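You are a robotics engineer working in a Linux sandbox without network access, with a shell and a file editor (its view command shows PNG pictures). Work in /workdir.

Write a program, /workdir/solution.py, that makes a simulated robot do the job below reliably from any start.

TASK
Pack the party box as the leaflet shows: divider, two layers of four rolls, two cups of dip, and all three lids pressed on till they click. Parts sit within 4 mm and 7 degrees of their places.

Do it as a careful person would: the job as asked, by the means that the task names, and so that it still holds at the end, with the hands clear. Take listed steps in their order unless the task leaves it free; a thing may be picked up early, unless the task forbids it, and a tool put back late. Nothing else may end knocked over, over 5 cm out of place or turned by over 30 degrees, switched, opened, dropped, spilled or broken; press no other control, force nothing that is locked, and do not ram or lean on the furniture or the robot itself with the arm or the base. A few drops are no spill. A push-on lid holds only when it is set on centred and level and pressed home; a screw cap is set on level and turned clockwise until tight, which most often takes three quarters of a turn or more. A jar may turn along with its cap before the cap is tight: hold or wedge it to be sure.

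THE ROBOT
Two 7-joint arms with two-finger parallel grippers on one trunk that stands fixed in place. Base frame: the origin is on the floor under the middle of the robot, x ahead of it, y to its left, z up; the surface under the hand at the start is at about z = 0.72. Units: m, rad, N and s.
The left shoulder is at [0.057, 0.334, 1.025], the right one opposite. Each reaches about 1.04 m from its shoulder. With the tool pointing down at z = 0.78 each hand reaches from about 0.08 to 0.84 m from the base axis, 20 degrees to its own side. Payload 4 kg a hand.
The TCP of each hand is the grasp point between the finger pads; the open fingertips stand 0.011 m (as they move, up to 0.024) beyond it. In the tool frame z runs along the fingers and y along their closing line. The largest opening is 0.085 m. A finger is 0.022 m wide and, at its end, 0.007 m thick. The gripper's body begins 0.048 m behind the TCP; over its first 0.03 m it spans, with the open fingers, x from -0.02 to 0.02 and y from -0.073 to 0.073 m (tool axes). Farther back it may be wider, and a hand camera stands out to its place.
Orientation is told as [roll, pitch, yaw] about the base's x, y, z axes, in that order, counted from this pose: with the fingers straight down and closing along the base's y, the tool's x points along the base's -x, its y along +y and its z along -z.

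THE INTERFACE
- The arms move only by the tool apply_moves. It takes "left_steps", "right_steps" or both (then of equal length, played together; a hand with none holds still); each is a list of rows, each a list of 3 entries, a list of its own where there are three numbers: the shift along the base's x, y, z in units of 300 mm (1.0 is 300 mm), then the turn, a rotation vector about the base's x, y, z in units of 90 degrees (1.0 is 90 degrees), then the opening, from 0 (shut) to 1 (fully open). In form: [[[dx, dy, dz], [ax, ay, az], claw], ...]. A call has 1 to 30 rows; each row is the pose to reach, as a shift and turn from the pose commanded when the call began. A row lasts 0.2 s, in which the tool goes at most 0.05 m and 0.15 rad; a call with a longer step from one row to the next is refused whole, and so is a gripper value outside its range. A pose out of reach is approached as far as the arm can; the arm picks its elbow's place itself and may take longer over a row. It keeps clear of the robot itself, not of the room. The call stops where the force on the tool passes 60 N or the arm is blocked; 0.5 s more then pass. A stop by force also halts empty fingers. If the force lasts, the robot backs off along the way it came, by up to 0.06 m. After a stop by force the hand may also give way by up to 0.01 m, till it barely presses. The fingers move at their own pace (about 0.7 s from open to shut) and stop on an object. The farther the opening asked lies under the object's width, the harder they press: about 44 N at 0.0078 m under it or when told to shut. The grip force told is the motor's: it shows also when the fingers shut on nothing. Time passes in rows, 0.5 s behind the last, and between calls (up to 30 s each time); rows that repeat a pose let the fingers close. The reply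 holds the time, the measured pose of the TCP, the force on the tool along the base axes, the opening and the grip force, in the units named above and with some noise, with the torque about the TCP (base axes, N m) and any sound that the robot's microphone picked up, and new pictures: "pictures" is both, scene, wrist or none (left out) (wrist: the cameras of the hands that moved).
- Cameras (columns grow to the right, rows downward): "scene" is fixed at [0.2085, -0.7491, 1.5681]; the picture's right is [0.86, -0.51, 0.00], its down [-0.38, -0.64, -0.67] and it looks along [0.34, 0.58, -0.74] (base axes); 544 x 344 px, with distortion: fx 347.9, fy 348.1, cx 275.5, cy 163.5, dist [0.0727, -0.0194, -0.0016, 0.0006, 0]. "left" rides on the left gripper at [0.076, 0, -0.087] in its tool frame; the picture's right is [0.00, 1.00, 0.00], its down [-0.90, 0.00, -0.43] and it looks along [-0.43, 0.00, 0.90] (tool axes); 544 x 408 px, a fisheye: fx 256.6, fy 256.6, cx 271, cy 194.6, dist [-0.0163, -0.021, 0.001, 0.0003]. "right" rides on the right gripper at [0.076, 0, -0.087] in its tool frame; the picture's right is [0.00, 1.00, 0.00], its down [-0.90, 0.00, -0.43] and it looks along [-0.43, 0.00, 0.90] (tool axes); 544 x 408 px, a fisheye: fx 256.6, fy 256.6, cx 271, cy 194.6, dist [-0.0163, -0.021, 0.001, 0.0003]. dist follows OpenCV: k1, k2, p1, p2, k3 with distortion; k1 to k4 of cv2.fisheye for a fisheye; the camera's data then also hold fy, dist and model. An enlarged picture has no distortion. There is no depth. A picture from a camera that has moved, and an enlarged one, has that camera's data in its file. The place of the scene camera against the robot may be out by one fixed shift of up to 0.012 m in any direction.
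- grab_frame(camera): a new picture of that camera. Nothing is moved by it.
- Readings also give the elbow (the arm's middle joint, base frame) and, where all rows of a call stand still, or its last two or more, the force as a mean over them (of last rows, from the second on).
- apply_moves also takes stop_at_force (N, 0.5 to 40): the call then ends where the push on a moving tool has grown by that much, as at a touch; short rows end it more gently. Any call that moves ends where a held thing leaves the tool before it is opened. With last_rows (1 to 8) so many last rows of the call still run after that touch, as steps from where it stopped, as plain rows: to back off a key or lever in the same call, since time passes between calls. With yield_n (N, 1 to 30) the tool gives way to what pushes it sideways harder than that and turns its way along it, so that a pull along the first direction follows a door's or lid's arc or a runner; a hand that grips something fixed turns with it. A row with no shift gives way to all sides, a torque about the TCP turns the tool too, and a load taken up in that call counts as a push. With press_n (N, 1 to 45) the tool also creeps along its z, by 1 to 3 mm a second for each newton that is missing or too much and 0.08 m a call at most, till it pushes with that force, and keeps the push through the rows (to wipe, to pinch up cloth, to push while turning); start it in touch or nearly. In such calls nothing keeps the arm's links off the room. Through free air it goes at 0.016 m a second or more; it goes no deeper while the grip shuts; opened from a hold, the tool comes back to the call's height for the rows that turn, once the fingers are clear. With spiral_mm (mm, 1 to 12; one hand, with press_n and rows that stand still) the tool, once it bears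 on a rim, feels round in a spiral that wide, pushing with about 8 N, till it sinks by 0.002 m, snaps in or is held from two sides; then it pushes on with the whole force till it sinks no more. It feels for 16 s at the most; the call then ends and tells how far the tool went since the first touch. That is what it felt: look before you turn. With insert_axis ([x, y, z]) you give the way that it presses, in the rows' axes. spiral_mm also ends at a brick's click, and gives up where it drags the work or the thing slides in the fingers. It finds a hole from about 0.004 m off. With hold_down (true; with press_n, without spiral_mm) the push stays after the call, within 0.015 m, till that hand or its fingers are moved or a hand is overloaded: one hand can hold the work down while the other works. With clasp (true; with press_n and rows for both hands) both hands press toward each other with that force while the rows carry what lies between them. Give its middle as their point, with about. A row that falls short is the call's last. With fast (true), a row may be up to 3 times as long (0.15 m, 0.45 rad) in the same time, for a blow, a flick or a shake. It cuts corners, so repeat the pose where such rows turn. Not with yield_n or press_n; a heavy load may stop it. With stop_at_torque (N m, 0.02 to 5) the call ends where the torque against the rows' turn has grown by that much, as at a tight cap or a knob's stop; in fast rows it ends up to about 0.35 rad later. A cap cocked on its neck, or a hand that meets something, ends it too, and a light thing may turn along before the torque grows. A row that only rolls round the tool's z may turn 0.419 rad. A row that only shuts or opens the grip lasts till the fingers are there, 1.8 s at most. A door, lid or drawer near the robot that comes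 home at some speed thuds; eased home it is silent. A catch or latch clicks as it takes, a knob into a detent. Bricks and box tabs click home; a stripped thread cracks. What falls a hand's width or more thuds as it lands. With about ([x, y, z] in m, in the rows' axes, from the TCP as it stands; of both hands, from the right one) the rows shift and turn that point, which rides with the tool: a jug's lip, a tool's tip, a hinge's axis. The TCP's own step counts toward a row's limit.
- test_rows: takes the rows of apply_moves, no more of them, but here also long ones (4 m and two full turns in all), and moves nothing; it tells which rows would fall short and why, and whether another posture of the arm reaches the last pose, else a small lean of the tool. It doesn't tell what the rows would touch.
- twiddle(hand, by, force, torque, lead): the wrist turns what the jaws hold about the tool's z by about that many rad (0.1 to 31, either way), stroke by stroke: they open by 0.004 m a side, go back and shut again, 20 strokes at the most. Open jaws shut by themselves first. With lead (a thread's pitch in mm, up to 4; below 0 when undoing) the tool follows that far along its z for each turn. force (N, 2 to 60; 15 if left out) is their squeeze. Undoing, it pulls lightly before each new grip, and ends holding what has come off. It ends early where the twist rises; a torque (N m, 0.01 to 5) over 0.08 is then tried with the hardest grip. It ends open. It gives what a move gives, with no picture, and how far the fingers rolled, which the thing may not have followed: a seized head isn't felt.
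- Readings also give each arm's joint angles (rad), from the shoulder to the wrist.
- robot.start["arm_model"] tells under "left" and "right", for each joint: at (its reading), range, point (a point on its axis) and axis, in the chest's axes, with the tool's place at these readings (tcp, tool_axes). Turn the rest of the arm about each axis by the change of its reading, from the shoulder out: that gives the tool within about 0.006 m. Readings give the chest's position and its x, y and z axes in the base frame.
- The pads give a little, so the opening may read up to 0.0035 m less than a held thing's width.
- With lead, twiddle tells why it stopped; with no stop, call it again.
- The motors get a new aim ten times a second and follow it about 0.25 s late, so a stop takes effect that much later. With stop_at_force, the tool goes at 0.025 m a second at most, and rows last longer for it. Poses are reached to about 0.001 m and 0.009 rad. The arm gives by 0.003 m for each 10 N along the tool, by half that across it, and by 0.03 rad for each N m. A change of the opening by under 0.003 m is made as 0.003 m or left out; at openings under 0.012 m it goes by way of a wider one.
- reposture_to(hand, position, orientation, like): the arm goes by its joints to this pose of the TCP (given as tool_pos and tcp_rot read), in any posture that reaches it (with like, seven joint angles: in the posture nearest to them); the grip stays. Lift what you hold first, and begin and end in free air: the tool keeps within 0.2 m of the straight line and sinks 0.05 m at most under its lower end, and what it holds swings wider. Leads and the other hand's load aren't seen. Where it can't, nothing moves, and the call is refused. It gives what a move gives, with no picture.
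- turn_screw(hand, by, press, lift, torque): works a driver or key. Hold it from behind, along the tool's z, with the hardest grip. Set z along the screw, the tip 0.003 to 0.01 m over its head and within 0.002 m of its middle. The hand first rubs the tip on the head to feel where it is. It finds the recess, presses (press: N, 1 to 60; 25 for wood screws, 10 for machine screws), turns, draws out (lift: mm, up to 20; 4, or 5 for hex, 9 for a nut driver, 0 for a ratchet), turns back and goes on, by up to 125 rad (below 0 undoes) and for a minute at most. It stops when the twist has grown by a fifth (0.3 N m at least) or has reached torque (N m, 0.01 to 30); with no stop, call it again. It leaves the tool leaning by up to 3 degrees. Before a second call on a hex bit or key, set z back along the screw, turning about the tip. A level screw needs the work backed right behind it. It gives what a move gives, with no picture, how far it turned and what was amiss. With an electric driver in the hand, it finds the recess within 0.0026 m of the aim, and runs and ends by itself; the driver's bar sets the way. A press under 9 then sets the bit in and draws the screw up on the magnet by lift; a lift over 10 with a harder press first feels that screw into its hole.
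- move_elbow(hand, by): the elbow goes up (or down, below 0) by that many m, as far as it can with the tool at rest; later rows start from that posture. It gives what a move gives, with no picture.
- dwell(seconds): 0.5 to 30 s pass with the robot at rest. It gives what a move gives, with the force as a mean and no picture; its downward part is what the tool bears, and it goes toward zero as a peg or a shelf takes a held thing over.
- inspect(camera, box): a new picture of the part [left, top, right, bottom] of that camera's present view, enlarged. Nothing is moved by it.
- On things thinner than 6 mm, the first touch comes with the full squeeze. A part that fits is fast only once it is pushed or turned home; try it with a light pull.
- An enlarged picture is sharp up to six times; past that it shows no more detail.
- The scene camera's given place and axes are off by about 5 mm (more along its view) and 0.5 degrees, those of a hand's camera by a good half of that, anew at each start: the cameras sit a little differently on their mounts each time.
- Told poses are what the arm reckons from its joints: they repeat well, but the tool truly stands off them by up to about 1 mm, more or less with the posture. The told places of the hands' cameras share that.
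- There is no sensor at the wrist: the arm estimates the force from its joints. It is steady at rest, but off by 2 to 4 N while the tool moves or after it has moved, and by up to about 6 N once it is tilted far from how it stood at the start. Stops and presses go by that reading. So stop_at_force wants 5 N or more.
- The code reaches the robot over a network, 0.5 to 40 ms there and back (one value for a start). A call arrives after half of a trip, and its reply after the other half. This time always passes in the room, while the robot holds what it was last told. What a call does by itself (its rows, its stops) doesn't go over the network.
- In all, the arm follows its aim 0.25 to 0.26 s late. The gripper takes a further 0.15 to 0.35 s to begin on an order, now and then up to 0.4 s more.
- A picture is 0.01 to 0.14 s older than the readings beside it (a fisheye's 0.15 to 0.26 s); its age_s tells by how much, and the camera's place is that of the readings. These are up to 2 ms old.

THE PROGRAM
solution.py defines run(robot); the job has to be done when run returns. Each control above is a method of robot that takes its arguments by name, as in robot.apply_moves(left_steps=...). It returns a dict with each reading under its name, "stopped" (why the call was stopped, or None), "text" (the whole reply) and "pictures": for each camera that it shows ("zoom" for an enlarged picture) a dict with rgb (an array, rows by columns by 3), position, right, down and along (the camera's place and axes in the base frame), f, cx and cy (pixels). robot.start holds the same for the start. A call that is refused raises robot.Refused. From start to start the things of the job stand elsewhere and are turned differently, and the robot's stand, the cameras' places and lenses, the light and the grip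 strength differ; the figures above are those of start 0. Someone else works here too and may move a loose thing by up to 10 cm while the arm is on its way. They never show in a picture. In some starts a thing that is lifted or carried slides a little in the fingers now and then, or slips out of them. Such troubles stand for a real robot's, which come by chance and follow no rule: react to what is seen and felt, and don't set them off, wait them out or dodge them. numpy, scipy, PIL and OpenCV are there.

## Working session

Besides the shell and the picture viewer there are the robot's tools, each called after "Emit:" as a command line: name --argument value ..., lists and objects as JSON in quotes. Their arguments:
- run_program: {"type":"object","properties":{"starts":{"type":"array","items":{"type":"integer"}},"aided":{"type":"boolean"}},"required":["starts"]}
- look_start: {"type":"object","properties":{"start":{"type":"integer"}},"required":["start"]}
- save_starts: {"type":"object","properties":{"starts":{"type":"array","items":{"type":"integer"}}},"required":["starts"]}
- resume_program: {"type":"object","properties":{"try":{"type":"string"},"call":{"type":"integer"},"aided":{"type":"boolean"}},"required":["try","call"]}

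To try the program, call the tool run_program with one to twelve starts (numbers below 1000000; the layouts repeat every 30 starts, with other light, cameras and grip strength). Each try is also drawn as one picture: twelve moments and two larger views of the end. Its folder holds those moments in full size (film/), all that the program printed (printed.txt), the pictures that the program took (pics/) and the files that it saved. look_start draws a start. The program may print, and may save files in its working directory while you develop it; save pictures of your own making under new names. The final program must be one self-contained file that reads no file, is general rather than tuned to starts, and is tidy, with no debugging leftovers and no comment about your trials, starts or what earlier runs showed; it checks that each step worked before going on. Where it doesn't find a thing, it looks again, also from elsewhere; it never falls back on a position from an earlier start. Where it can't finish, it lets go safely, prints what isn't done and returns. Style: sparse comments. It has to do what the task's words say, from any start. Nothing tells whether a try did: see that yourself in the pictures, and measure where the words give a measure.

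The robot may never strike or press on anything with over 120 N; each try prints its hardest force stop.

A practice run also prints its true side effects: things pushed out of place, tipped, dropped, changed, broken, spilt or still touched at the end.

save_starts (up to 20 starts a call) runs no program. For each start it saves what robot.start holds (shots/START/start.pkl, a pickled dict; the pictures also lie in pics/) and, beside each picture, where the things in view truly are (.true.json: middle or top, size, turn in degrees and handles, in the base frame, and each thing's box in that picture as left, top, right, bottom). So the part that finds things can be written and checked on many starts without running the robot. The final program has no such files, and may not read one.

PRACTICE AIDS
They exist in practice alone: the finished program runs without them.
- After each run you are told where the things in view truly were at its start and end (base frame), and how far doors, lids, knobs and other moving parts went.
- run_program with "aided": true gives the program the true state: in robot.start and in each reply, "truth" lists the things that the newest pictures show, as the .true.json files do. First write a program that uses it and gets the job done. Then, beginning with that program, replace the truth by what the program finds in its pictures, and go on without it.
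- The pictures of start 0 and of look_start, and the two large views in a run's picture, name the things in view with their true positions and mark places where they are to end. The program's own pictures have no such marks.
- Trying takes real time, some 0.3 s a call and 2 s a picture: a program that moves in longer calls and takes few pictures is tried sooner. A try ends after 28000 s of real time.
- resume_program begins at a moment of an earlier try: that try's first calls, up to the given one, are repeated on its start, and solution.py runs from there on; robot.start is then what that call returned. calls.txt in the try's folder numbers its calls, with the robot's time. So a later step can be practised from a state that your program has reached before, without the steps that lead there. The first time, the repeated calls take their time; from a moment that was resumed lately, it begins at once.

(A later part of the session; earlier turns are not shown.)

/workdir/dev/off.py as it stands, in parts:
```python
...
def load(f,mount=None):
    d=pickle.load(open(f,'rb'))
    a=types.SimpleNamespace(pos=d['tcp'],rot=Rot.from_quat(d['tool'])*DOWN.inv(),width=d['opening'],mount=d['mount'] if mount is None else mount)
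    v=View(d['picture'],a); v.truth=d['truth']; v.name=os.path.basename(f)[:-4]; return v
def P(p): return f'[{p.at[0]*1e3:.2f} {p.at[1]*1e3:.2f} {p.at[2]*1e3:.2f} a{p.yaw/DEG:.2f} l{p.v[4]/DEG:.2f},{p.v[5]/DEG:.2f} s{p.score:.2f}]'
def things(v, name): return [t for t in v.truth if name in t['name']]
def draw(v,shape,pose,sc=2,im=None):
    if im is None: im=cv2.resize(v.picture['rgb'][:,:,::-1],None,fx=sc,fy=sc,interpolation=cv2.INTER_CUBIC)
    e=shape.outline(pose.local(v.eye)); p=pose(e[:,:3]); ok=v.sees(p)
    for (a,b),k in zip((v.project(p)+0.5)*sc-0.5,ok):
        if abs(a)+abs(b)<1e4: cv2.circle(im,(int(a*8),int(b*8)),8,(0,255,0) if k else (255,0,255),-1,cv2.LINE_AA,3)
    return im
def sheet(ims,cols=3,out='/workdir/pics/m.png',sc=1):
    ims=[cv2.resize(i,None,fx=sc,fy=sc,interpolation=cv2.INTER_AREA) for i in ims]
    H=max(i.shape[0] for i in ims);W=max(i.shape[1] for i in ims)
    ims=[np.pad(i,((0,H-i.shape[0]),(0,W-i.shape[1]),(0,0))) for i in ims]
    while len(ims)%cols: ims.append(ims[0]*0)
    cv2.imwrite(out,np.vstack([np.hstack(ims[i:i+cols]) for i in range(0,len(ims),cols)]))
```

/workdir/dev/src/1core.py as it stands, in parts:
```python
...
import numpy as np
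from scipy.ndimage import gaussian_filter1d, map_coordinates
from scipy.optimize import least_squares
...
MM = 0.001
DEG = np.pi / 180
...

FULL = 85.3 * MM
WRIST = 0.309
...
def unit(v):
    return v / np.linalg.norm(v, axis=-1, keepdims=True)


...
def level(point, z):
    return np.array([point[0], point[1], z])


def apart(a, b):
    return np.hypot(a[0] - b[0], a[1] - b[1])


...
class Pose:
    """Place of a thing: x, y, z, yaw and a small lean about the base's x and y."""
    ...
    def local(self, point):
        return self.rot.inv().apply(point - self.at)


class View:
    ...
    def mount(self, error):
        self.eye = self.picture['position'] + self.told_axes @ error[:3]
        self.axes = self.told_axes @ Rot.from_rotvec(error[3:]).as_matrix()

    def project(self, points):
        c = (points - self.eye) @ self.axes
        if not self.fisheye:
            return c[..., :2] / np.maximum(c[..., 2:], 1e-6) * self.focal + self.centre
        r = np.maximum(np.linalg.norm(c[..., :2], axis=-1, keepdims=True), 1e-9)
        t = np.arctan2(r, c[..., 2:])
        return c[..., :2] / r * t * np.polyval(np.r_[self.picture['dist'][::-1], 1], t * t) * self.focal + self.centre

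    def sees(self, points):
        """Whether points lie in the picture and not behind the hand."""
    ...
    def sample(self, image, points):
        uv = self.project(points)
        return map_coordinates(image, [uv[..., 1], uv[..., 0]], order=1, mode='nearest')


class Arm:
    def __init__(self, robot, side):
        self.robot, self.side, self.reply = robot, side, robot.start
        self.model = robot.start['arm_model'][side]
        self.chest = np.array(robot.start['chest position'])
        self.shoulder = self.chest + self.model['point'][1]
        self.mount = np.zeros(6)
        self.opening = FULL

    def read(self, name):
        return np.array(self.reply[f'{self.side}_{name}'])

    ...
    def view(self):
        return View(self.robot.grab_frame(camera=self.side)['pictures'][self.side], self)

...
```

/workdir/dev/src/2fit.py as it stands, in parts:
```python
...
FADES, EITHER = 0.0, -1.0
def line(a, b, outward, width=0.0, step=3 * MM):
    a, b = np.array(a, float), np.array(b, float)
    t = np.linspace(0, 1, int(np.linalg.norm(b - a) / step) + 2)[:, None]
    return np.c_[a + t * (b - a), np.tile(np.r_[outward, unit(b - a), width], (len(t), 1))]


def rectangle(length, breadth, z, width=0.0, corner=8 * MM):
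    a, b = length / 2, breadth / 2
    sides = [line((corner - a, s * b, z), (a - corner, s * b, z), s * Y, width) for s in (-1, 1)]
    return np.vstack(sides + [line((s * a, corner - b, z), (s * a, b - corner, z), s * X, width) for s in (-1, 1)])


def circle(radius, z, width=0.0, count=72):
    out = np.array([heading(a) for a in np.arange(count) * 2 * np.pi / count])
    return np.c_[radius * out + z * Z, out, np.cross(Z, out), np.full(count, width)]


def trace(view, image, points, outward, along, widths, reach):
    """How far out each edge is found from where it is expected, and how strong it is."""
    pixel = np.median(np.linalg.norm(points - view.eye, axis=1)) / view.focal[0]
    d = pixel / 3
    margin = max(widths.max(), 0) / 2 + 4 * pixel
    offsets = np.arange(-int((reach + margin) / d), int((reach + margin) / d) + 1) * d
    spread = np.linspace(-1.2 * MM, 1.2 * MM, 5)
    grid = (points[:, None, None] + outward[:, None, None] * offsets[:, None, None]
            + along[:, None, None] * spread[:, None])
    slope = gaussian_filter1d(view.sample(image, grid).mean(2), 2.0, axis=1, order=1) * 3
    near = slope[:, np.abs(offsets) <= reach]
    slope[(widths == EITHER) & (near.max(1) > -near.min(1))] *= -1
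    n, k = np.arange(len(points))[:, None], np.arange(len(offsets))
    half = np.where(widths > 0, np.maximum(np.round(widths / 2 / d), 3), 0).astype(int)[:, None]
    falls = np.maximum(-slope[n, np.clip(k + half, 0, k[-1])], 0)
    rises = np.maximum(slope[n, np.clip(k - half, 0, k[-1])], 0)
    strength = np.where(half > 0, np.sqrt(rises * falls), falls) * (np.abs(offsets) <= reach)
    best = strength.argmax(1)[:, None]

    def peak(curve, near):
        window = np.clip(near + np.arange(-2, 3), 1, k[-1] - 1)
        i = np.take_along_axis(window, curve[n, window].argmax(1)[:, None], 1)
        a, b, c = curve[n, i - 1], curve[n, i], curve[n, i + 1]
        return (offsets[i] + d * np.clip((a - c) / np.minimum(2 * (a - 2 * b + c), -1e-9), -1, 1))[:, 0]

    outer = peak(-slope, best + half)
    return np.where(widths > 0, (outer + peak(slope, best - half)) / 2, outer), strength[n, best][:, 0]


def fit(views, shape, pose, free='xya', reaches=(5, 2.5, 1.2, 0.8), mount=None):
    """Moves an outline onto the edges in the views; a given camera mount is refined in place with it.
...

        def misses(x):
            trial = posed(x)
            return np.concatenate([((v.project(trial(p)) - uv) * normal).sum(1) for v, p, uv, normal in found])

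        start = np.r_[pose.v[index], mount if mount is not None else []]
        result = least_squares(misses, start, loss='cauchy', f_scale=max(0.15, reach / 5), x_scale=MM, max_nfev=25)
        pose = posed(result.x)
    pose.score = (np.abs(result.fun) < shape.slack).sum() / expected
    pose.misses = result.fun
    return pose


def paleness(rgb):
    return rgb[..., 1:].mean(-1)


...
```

View /workdir/pics/m.png

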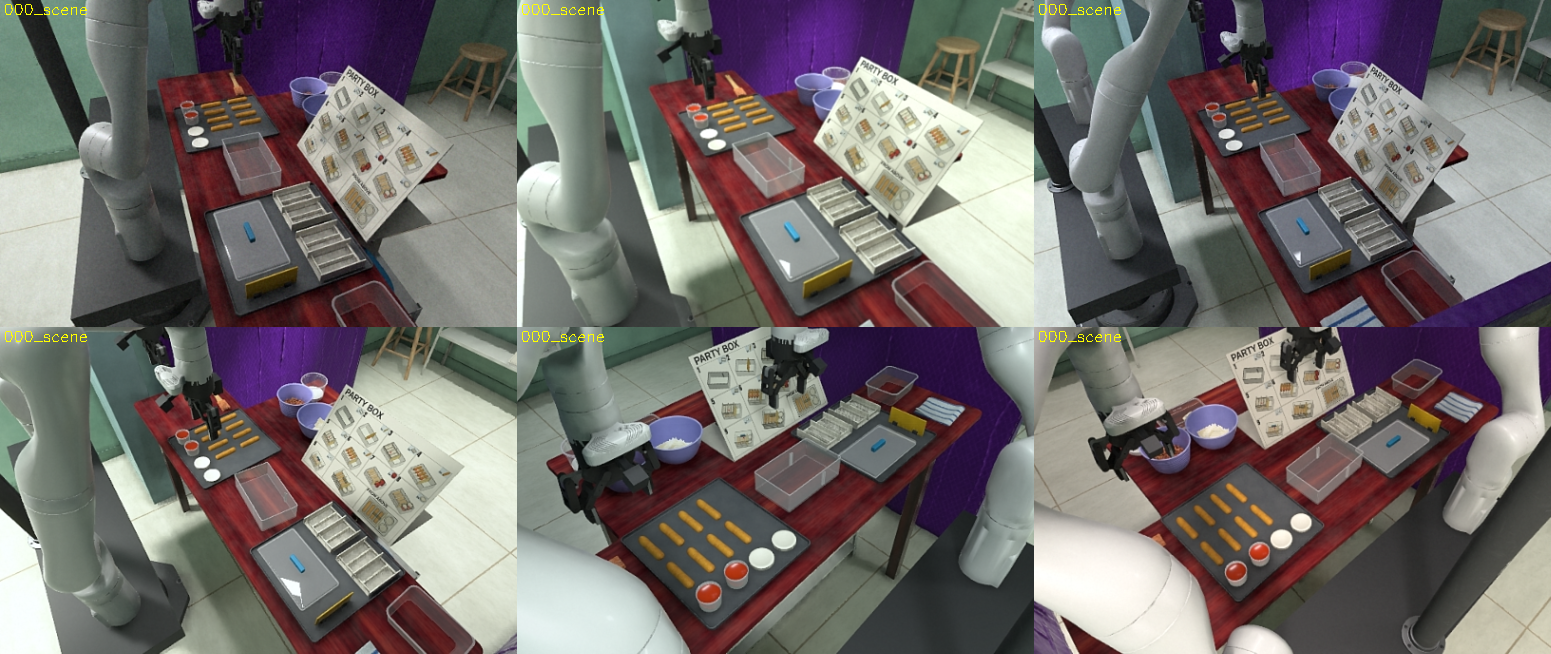

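```bash
cd /workdir; python - <<'E'
s=open('dev/src/2fit.py').read()
s=s[:s.index("def paleness(")].rstrip()+'\n'
s=s.replace("def trace(",'''def block(size, top, eye):
    """The silhouette of a block, as seen from the eye."""
    half = np.array(size) / 2
    centre, edges = (top - half[2]) * Z, []
    for i, along in enumerate(np.eye(3)):
        for signs in ((1, 1), (1, -1), (-1, 1), (-1, -1)):
            corner = np.insert(signs, i, 0)
            if (corner * (eye - centre) > half).sum() == 1 and half[i] > 2 * MM:
                middle, run = centre + corner * half, along * (half[i] - 2 * MM)
                outward = unit(np.cross(along, middle - eye))
                edges.append(line(middle - run, middle + run, outward * np.sign(outward @ (middle - centre))))
    return np.vstack(edges)


def trace(''')
s+='''

def search(view, shape, centre, radius, count):
    """Likely places of a shape that lies level near `centre`, by matching edge directions on a map of the view."""
    step = 1.5 * MM
    n = cv2.getOptimalDFTSize(int(2 * (radius + shape.size) / step))
    ticks = (np.arange(n) - n // 2) * step
    grid = centre + np.stack([*np.meshgrid(ticks, ticks, indexing='ij'), np.zeros((n, n))], -1)
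    image = view.sample(shape.tone(view.rgb), grid).astype(np.float32)
    gx, gy = np.gradient(cv2.GaussianBlur(image, None, 0.7))
    field = (gx + 1j * gy) ** 2 / (gx ** 2 + gy ** 2 + shape.faint ** 2) * view.sees(grid)
    spectrum = fft2((gaussian_filter(field.real, 1.0) + 1j * gaussian_filter(field.imag, 1.0)).astype(np.complex64))
    edges = shape.outline(10 * Z)
    edges = edges[np.abs(edges[:, 2]) < 2 * MM]
    yaws = np.arange(0, np.pi, 2.5 * DEG) if shape.turns else [0.0]
    maps = []
    for yaw in yaws:
        place, outward = ((edges[:, i] + 1j * edges[:, i + 1]) * np.exp(1j * yaw) for i in (0, 3))
        kernel = np.zeros((n, n), np.complex64)
        np.add.at(kernel, tuple(np.round(a / step).astype(int) for a in (place.real, place.imag)), outward ** 2)
        maps.append(ifft2(spectrum * np.conj(fft2(kernel))).real / len(edges))
    match, which = np.max(maps, 0), np.argmax(maps, 0)
    match[np.linalg.norm(grid - centre, axis=-1) > radius] = 0
    peaks = np.argwhere((match == maximum_filter(match, 9)) & (match > 0.12))
    peaks = sorted(map(tuple, peaks), key=lambda at: -match[at])[:count]
    return [Pose(grid[at], yaws[which[at]]) for at in peaks]


def detect(view, shape, centre, radius, count=10):
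    """All such things near `centre`, the best fit first."""
    found = [fit([view], shape, guess, 'xy' + 'a' * shape.turns, (3, 1.8, 1.2))
             for guess in search(view, shape, centre, radius, count)]
    kept = []
    for pose in sorted(found, key=lambda pose: -pose.score):
        if shape.is_at(view, pose) and all(apart(pose.at, other.at) > 15 * MM for other in kept):
            kept.append(pose)
    return kept
'''
s=s.replace("np.cross(Z, out), np.full(count, width)]","np.cross(Z, out), np.full(count, width)]")
open('dev/src/2fit.py','w').write(s)
c=open('dev/src/1core.py').read()
c=c.replace("from scipy.ndimage import gaussian_filter1d, map_coordinates","from scipy.fft import fft2, ifft2\nfrom scipy.ndimage import gaussian_filter, gaussian_filter1d, map_coordinates, maximum_filter")
c=c.replace("FULL = 85.3 * MM","TABLE = 0.72\nFLOOR = TABLE + 4 * MM\nRIM = TABLE + 62 * MM\n\nFULL = 85.3 * MM")
c=c.replace("""

class Arm:""","""
    def colour(self, points):
        \"\"\"The median shares of red, green and blue at these points.\"\"\"
        rgb = np.stack([self.sample(self.rgb[..., i], points) for i in range(3)], -1)
        return np.median(rgb / (rgb.sum(-1, keepdims=True) + 15), 0)


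class Arm:""")
open('dev/src/1core.py','w').write(c)
E
cat > dev/src/3shapes.py <<'E'


def paleness(rgb):
    return rgb[..., 1:].mean(-1)


def yellowness(rgb):
    return 300 * (rgb[..., 1] - rgb[..., 2]) / (rgb.sum(-1) + 40)


def blueness(rgb):
    return 200 * (rgb[..., 2] - rgb[..., 0]) / (rgb.sum(-1) + 40)


class Shape:
    """A kind of thing. Its origin lies in the middle of its top, at z = top when it waits on a tray."""
    tone = staticmethod(paleness)
    contrast, faint, slack, sure = 2.0, 4.0, 0.5, 0.6
    turns = True

    @classmethod
    def is_at(cls, view, pose):
        points = pose(cls.outline(pose.local(view.eye))[:, :3])
        return pose.score > cls.sure and view.sees(points).mean() > 0.5 and cls.tinted(view, pose)

    @staticmethod
    def tinted(view, pose):
        return True


class Box(Shape):
    """Its x points to the rolls' end."""
    name, top, size = 'box', RIM, 0.125
    slot = -35 * MM

    @staticmethod
    def outline(eye):
        return rectangle(203.2 * MM, 123.2 * MM, 0, 2 * MM)


class Divider(Shape):
    name, top, size, height = 'divider', FLOOR + 54 * MM, 0.065, 54 * MM
    tone, contrast, faint = staticmethod(yellowness), 4.0, 10.0

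    @staticmethod
    def outline(eye):
        return block((118 * MM, 3 * MM, 54 * MM), 0, eye)


class Liner(Shape):
    """Its x runs along the flutes."""
    name, top, size, height = 'liner', FLOOR + 26 * MM, 0.09, 26 * MM
    contrast = 0.8

    @staticmethod
    def outline(eye):
        walls = [line((-54 * MM, y * MM, 0), (54 * MM, y * MM, 0), Y, 3 * MM) for y in (-62, 0, 62)]
        ribs = [line((-42 * MM, y * MM, RZ * MM), (42 * MM, y * MM, RZ * MM), Y, RW * MM) for y in (-RY, RY)]
        bars = [line((x * MM, s * 6 * MM, BZ * MM), (x * MM, s * 54 * MM, BZ * MM), X, BW * MM)
                for x in (-BX, BX) for s in (-1, 1)]
        return np.vstack(walls + ribs * 0 + bars * 0) if WALLS else np.vstack(walls + ribs + bars)


class Roll(Shape):
    """Its origin is its middle, and x its axis."""
    name, top, size, radius = 'roll', FLOOR + 10 * MM, 0.05, 10.3 * MM
    tone, contrast, faint, slack = staticmethod(yellowness), 3.0, 8.0, 0.9

    @classmethod
    def outline(cls, eye):
        toward, edges = unit(eye * (0, 1, 1)), []
        near = cls.radius / np.hypot(eye[1], eye[2])
        for s in (-1, 1):
            out = near * toward + s * np.sqrt(1 - near ** 2) * np.cross(X, toward)
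            edges.append(line(out * cls.radius - 32 * MM * X, out * cls.radius + 32 * MM * X, out))
            for side in (-1, 1):
                across, ray = side * np.cross(X, toward), unit(eye - s * 35 * MM * X)
                end = unit(s * X - (s * X @ ray) * ray)
                for angle in np.array([10, 20, 30, 40]) * DEG:
                    out = end * np.cos(angle) + across * np.sin(angle)
                    edges.append(np.r_[s * RC * MM * X + out * cls.radius, out, np.cross(ray, out), FADES][None])
        return np.vstack(edges)


class Cup(Shape):
    name, top, size, radius, height = 'cup', FLOOR + 36 * MM, 0.03, 25.7 * MM, 36 * MM
    turns, slack = False, 0.4

    @classmethod
    def outline(cls, eye):
        return circle(cls.radius, 0)

    @staticmethod
    def tinted(view, pose):
        return view.colour(pose(circle(8 * MM, -5 * MM)[:, :3]))[0] > 0.45 > view.colour(pose(circle(24.5 * MM, 0)[:, :3]))[0]


class CupLid(Shape):
    name, top, size, radius, height = 'cup lid', FLOOR + 9 * MM, 0.03, 28.2 * MM, 9 * MM
    turns, contrast, slack = False, 0.7, 0.3

    @classmethod
    def outline(cls, eye):
        skirt = circle(cls.radius, -cls.height, EITHER)
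        shown = ((eye - skirt[:, :3]) * skirt[:, 3:6]).sum(1) > 0
        return np.vstack([circle(cls.radius, 0, EITHER), skirt[shown]])

    @staticmethod
    def tinted(view, pose):
        return np.ptp(view.colour(pose(circle(12 * MM, 0)[:, :3]))) < 0.12


class Handle(Shape):
    name, top, size = 'box lid', FLOOR + HT * MM, 0.03
    tone, contrast, faint = staticmethod(blueness), 3.0, 8.0

    @staticmethod
    def outline(eye):
        return block((HL * MM, HW * MM, HH * MM), 0, eye)
E
sed -i '1i RZ,RW,RY,BZ,BW,BX,WALLS,RC,HT,HL,HW,HH=-14,3,31,-12,3,47.5,0,32,26,48,12,15' dev/src/3shapes.py
python - <<'E'
exec(open('/workdir/dev/off.py').read())
from scipy.optimize import minimize
d='runs/015_start0/'
def tp(v,name,shape,near):
    t=min(things(v,name),key=lambda t:apart(t['centre'],near)); return Pose(level(np.array(t['centre'])+(0.0007,-0.0015,0),shape.top),t['yaw']*DEG),t
WALLS=1
vs=[load(d+n+'.pkl') for n in ('014_r_find','015_r_liner','016_r_linerz')]
p,t=tp(vs[0],'liner',Liner,(.668,-.345)); print(t)
p=Pose(p.at,0); p=fit(vs,Liner,p,'xyza',(2.5,1.5,1,.8)); print(P(p))
WALLS=0
def cost(names,x,vs,S,p,free):
    globals().update(zip(names,x)); q=fit(vs,S,p,free,(1.5,1)); return -np.exp(-(q.misses/.25)**2).sum()/len(q.misses),q
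for names,grid in ((('RZ','RY'),[(a,b) for a in range(-20,-5,2) for b in (30.5,31,31.5)]),(('BZ','BX'),[(a,b) for a in range(-20,-5,2) for b in (46.5,47,47.5,48,48.5)]),(('RW','BW'),[(a,b) for a in (2,3) for b in (2,3)])):
    r=sorted((cost(names,x,vs,Liner,p,'xya')[0],x) for x in grid); print(r[:4]); c,q=cost(names,r[0][1],vs,Liner,p,'xya'); print(P(q))
sheet([draw(v,Liner,q,1) for v in vs],3)
E
```

```text
{'name': 'fluted liner', 'centre': [0.668, -0.345, 0.737], 'size': [0.127, 0.114, 0.026], 'yaw': -90.0, 'tilt': 0, 'foot_top_z': [0.724, 0.75]}
[645.54 -346.52 750.93 a-0.22 l0.00,0.00 s0.89]
[(np.float64(-0.7687910074884527), (-16, 31.5)), (np.float64(-0.7572143197983641), (-10, 30.5)), (np.float64(-0.7288054966714015), (-14, 31)), (np.float64(-0.6833710999395229), (-12, 31))]
[646.16 -346.53 750.93 a-0.23 l0.00,0.00 s0.65]
[(np.float64(-0.7812495873995213), (-14, 47.5)), (np.float64(-0.7800310134897256), (-14, 48)), (np.float64(-0.7724794382138703), (-14, 47)), (np.float64(-0.7710636077733058), (-16, 47.5))]
[646.14 -346.53 750.93 a-0.22 l0.00,0.00 s0.64]
[(np.float64(-0.7829025537995384), (2, 3)), (np.float64(-0.7812495873995213), (3, 3)), (np.float64(-0.7636268980690348), (2, 2)), (np.float64(-0.7634468983025245), (3, 2))]
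[646.14 -346.53 750.93 a-0.22 l0.00,0.00 s0.65]
```

View /workdir/pics/m.png

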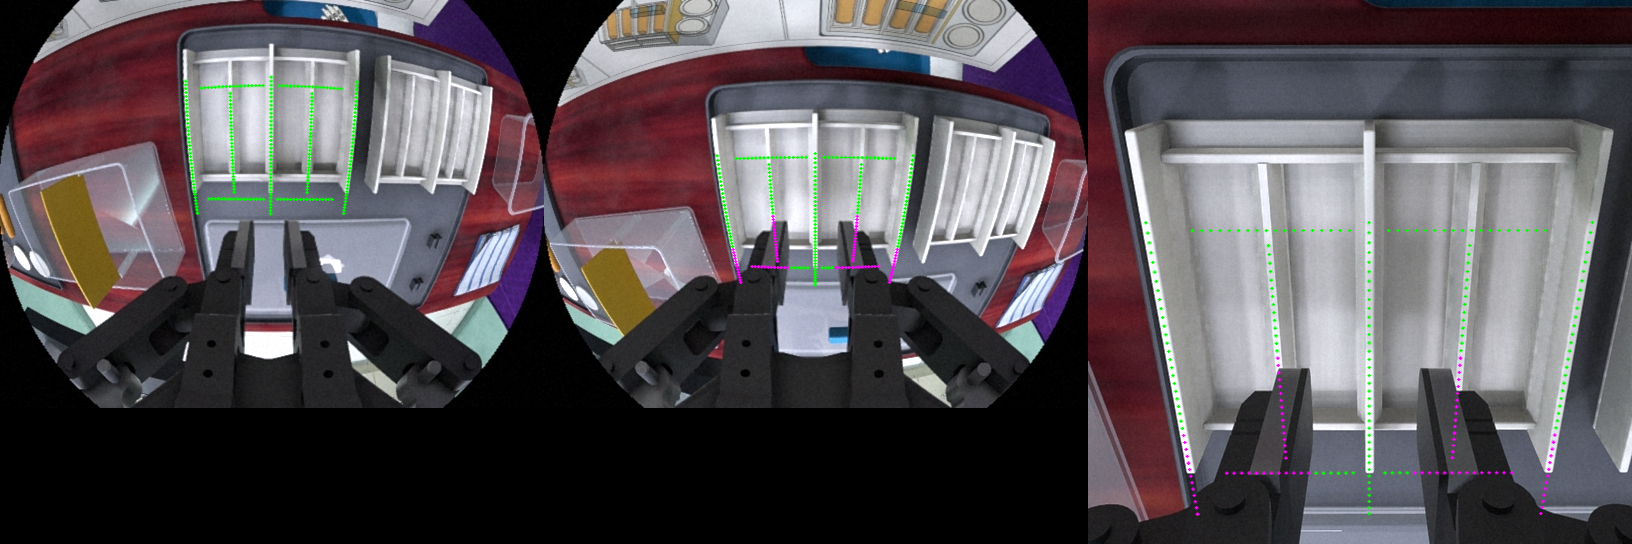

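```bash
cd /workdir; python - <<'E'
s=open('dev/src/2fit.py').read()
s=s.replace("""            return np.concatenate([((v.project(trial(p)) - uv) * normal).sum(1) for v, p, uv, normal in found])
""","""            gaps = [((view.project(trial(p)) - uv) * normal).sum(1) for view, p, uv, normal in found]
            return np.concatenate(gaps + [0.04 * (x - start) / MM])
""").replace("pose.score = (np.abs(result.fun) < shape.slack).sum() / expected\n    pose.misses = result.fun","pose.score = (np.abs(result.fun[:-len(start)]) < shape.slack).sum() / expected\n    pose.misses = result.fun[:-len(start)]")
open('dev/src/2fit.py','w').write(s)
E
cat >> dev/off.py <<'E'
def tp(v,name,shape,near):
    t=min(things(v,name),key=lambda t:apart(t['centre'],near)); return Pose(level(np.array(t['centre'])+(0.0007,-0.0015,0),shape.top),t['yaw']*DEG),t
def cost(names,x,vs,S,p,free,w=.25):
    globals().update(zip(names,x)); q=fit(vs,S,p,free,(1.5,1)); return round(-np.exp(-(q.misses/w)**2).sum()/len(q.misses),3),q
def scan(names,grid,vs,S,p,free,w=.25):
    r=sorted((float(cost(names,x,vs,S,p,free,w)[0]),x) for x in grid); c,q=cost(names,r[0][1],vs,S,p,free,w); print(names,r[:4],P(q)); return q
E
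python - <<'E'
exec(open('/workdir/dev/off.py').read())
d='runs/015_start0/'
WALLS=1
vs=[load(d+n+'.pkl') for n in ('014_r_find','015_r_liner','016_r_linerz')]
p,t=tp(vs[0],'liner',Liner,(.668,-.345))
p=Pose(p.at,0); p=fit(vs,Liner,p,'yza',(2.5,1.5,1,.8)); print(P(p))
WALLS=0
for names,grid in ((('RZ','RY'),[(a,b) for a in range(-20,-5,2) for b in (30.5,31,31.5)]),(('BZ','BX'),[(a,b) for a in range(-20,-5,2) for b in (46.5,47,47.5,48,48.5)]),(('RW','BW'),[(a,b) for a in (2,3) for b in (2,3)])):
    q=scan(names,grid,vs,Liner,p,'xya')
ims=[draw(v,Liner,q,1) for v in vs[1:]]
vs=[load(d+n+'.pkl') for n in ('027_l_find','028_l_roll','029_l_rollz')]
p,t=tp(vs[1],'roll',Roll,vs[1].tcp); print(t); p=fit(vs,Roll,p,'xya',(3,2,1.5))
q=scan(('RC',),[(a,) for a in (30,31,31.5,32,32.5,33,34)],vs,Roll,p,'xyza',.5); print(np.round(np.percentile(q.misses,[10,50,90]),2))
ims+=[draw(vs[2],Roll,q,1)]
vs=[load(d+n+'.pkl') for n in ('001_r_survey','007_r_find','010_r_divider','013_r_box','020_r_box','082_r_box','008_r_divider')]
for v in vs: v.mount(vs[1].picture and load(d+'007_r_find.pkl').__dict__.get('x',None) or pickle.load(open(d+'007_r_find.pkl','rb'))['mount'])
print([t for v in vs for t in things(v,'box lid')][:1])
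p=Pose([.5057,-.3885,.75],np.pi/2); p=fit(vs,Handle,p,'xyza',(3,2,1.5)); print(P(p))
q=scan(('HL','HW','HH'),[(a,b,c) for a in (44,46,48,50) for b in (10,12,14) for c in (12,14,16,18)],vs,Handle,p,'xyza',.5)
z=lambda v:cv2.resize(draw(v,Handle,q,3)[max(0,int(v.project(q.at)[1]*3)-150):,max(0,int(v.project(q.at)[0]*3)-200):][:300,:400],None,fx=1.3,fy=1.3)
ims+=[z(vs[0]),z(vs[1]),z(vs[3])]
sheet(ims,3,sc=.9)
E
```

```text
[668.70 -346.60 750.93 a-0.21 l0.00,0.00 s0.97]
('RZ', 'RY') [(-0.715, (-16, 31.5)), (-0.696, (-10, 30.5)), (-0.684, (-14, 31)), (-0.632, (-12, 31))] [668.03 -346.61 750.93 a-0.20 l0.00,0.00 s0.86]
('BZ', 'BX') [(-0.791, (-14, 47.5)), (-0.78, (-14, 46.5)), (-0.774, (-18, 46.5)), (-0.772, (-20, 46.5))] [667.73 -346.61 750.93 a-0.19 l0.00,0.00 s0.96]
('RW', 'BW') [(-0.791, (2, 3)), (-0.791, (3, 3)), (-0.788, (2, 2)), (-0.788, (3, 2))] [667.73 -346.61 750.93 a-0.19 l0.00,0.00 s0.96]
{'name': 'fried party roll', 'centre': [0.56, 0.11, 0.734], 'size': [0.084, 0.021, 0.02], 'yaw': 0.0, 'tilt': 0, 'foot_top_z': [0.724, 0.744]}
('RC',) [(-0.602, (30,)), (-0.598, (34,)), (-0.522, (33,)), (-0.496, (32,))] [551.99 112.24 727.11 a0.26 l0.00,0.00 s0.75]
[-0.22  0.17  0.92]
[]
[503.76 -389.09 750.18 a90.17 l0.00,0.00 s0.48]
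('HL', 'HW', 'HH') [(-0.532, (46, 12, 12)), (-0.529, (44, 12, 12)), (-0.526, (48, 12, 12)), (-0.489, (50, 12, 14))] [504.83 -392.18 751.37 a89.92 l0.00,0.00 s0.56]
```

View /workdir/pics/m.png

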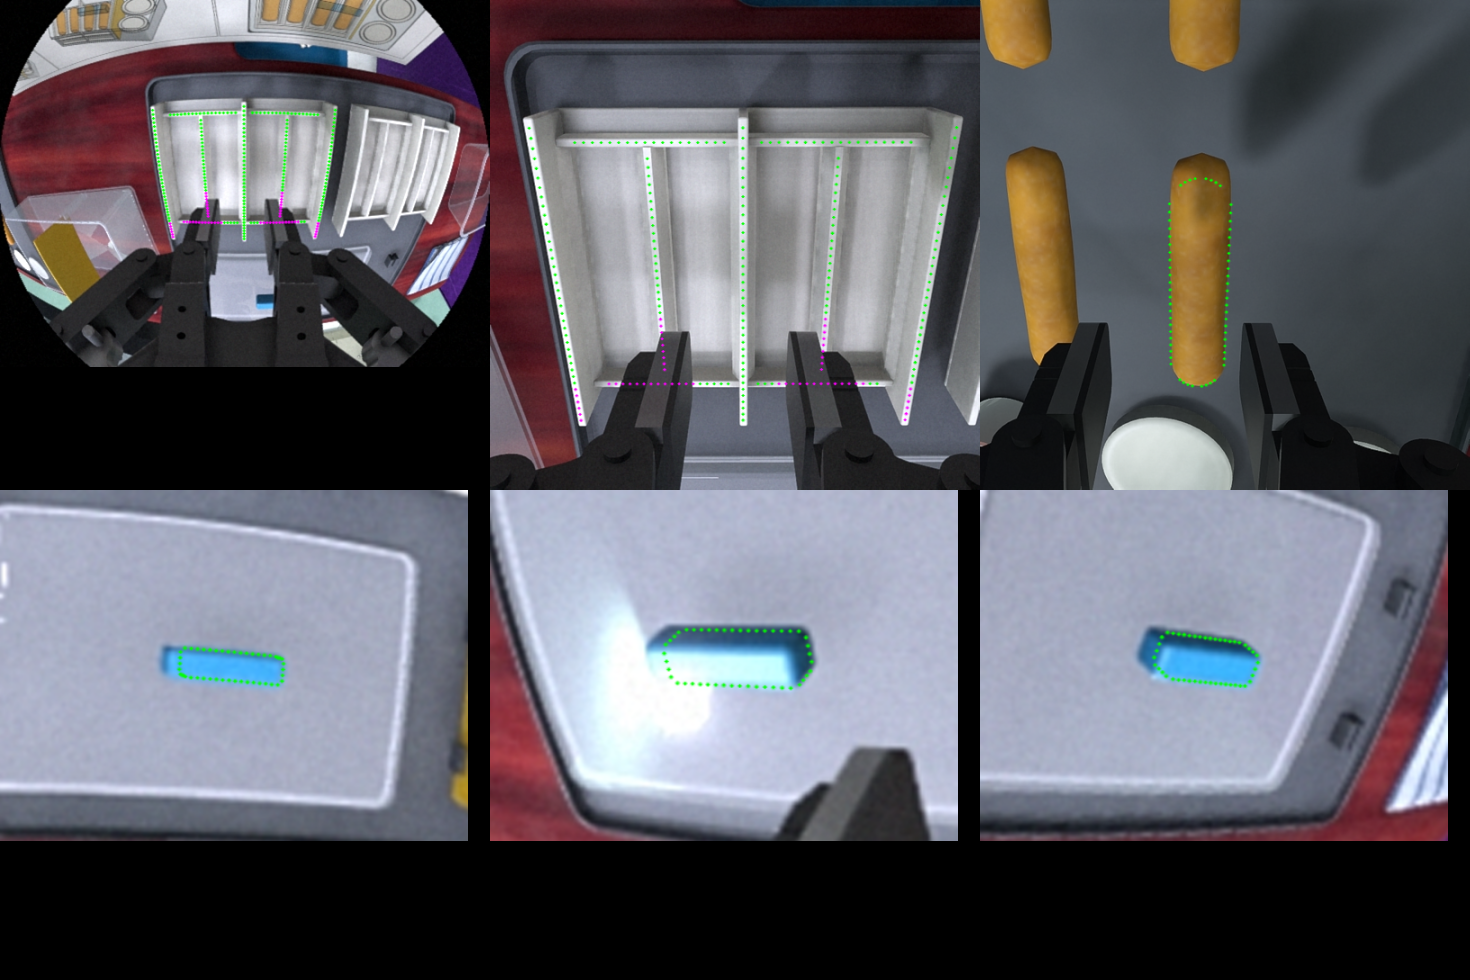

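```bash
cd /workdir; sed -i '1s/.*/RZ,RW,RY,BZ,BW,BX,WALLS,RC,HT,HL,HW,HH=-14,3,31,-14,3,47.5,0,32,26,56,12,14/' dev/src/3shapes.py; python - <<'E'
exec(open('/workdir/dev/off.py').read())
d='runs/015_start0/'
ims=[]
for names in (('027_l_find','028_l_roll','029_l_rollz'),('033_l_find','034_l_roll','035_l_rollz'),('045_l_find','046_l_roll','047_l_rollz')):
    vs=[load(d+n+'.pkl') for n in names]
    p,t=tp(vs[1],'roll',Roll,vs[1].tcp); p=fit(vs,Roll,p,'xya',(5,3,2,1.5)); r=[]
    for rad in (9.4,9.7,10,10.3):
        Roll.radius=rad*MM
        for rc in (31,32,32.5,33,34): r.append((float(cost(('RC',),(rc,),vs,Roll,p,'xya',.4)[0]),rad,rc))
    r.sort(); Roll.radius=r[0][1]*MM; c,q=cost(('RC',),r[0][2:],vs,Roll,p,'xya',.4); print(t['centre'],r[:4],P(q))
    ims+=[draw(vs[2],Roll,q,1)]
vs=[load(d+n+'.pkl') for n in ('001_r_survey','007_r_find','010_r_divider','013_r_box','020_r_box','082_r_box','008_r_divider')]
for v in vs: v.mount(pickle.load(open(d+'007_r_find.pkl','rb'))['mount'])
p=Pose([.5057,-.3885,.75],np.pi/2); p=fit(vs,Handle,p,'xyza',(3,2,1.5)); print(P(p))
q=scan(('HL','HW','HH'),[(a,b,c) for a in (54,56,58,60) for b in (10,12,14) for c in (12,14,16)],vs,Handle,p,'xyza',.5)
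class BL(Shape):
    @staticmethod
    def outline(eye): return rectangle(A*MM,B*MM,0,W*MM)
A,B,W=208,128,3
p=fit(vs,BL,Pose(level(q.at,.736),q.yaw),'xyza',(3,2,1.5)); print(P(p))
b=scan(('A','B'),[(a,b) for a in (204,206,208,210,212) for b in (124,126,128,130,132)],vs,BL,p,'xyza',.4)
b=scan(('W',),[(a,) for a in (1.5,2,3,4)],vs,BL,b,'xyza',.4)
z=lambda v:draw(v,BL,b,3,draw(v,Handle,q,3))[max(0,int(v.project(q.at)[1]*3)-220):,max(0,int(v.project(q.at)[0]*3)-200):][:440,:544]
ims+=[z(vs[0]),z(vs[1]),z(vs[3])]
sheet(ims,3,sc=.8)
E
```

```text
[0.56, 0.11, 0.734] [(-0.701, 9.7, 31), (-0.696, 9.7, 33), (-0.694, 9.7, 32.5), (-0.682, 9.7, 34)] [557.49 111.52 734.00 a0.36 l0.00,0.00 s0.85]
[0.56, 0.165, 0.734] [(-0.705, 9.7, 33), (-0.66, 9.7, 32.5), (-0.647, 9.7, 31), (-0.642, 9.7, 34)] [559.00 166.40 734.00 a0.23 l0.00,0.00 s0.97]
[0.56, 0.275, 0.734] [(-0.681, 9.7, 33), (-0.637, 9.7, 32.5), (-0.635, 9.7, 32), (-0.633, 9.7, 34)] [558.57 276.21 734.00 a0.31 l0.00,0.00 s0.96]
[504.37 -389.91 751.85 a88.91 l0.00,0.00 s0.51]
('HL', 'HW', 'HH') [(-0.585, (54, 12, 12)), (-0.525, (56, 12, 12)), (-0.507, (60, 12, 12)), (-0.506, (54, 12, 14))] [504.72 -388.39 751.15 a89.77 l0.00,0.00 s0.65]
[505.78 -389.73 729.75 a89.91 l0.00,0.00 s0.52]
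('A', 'B') [(-0.715, (206, 130)), (-0.704, (212, 130)), (-0.666, (204, 132)), (-0.656, (210, 124))] [504.74 -386.45 727.34 a89.89 l0.00,0.00 s0.73]
('W',) [(-0.72, (1.5,)), (-0.72, (2,)), (-0.708, (3,)), (-0.678, (4,))] [504.72 -386.47 727.30 a89.89 l0.00,0.00 s0.73]
```

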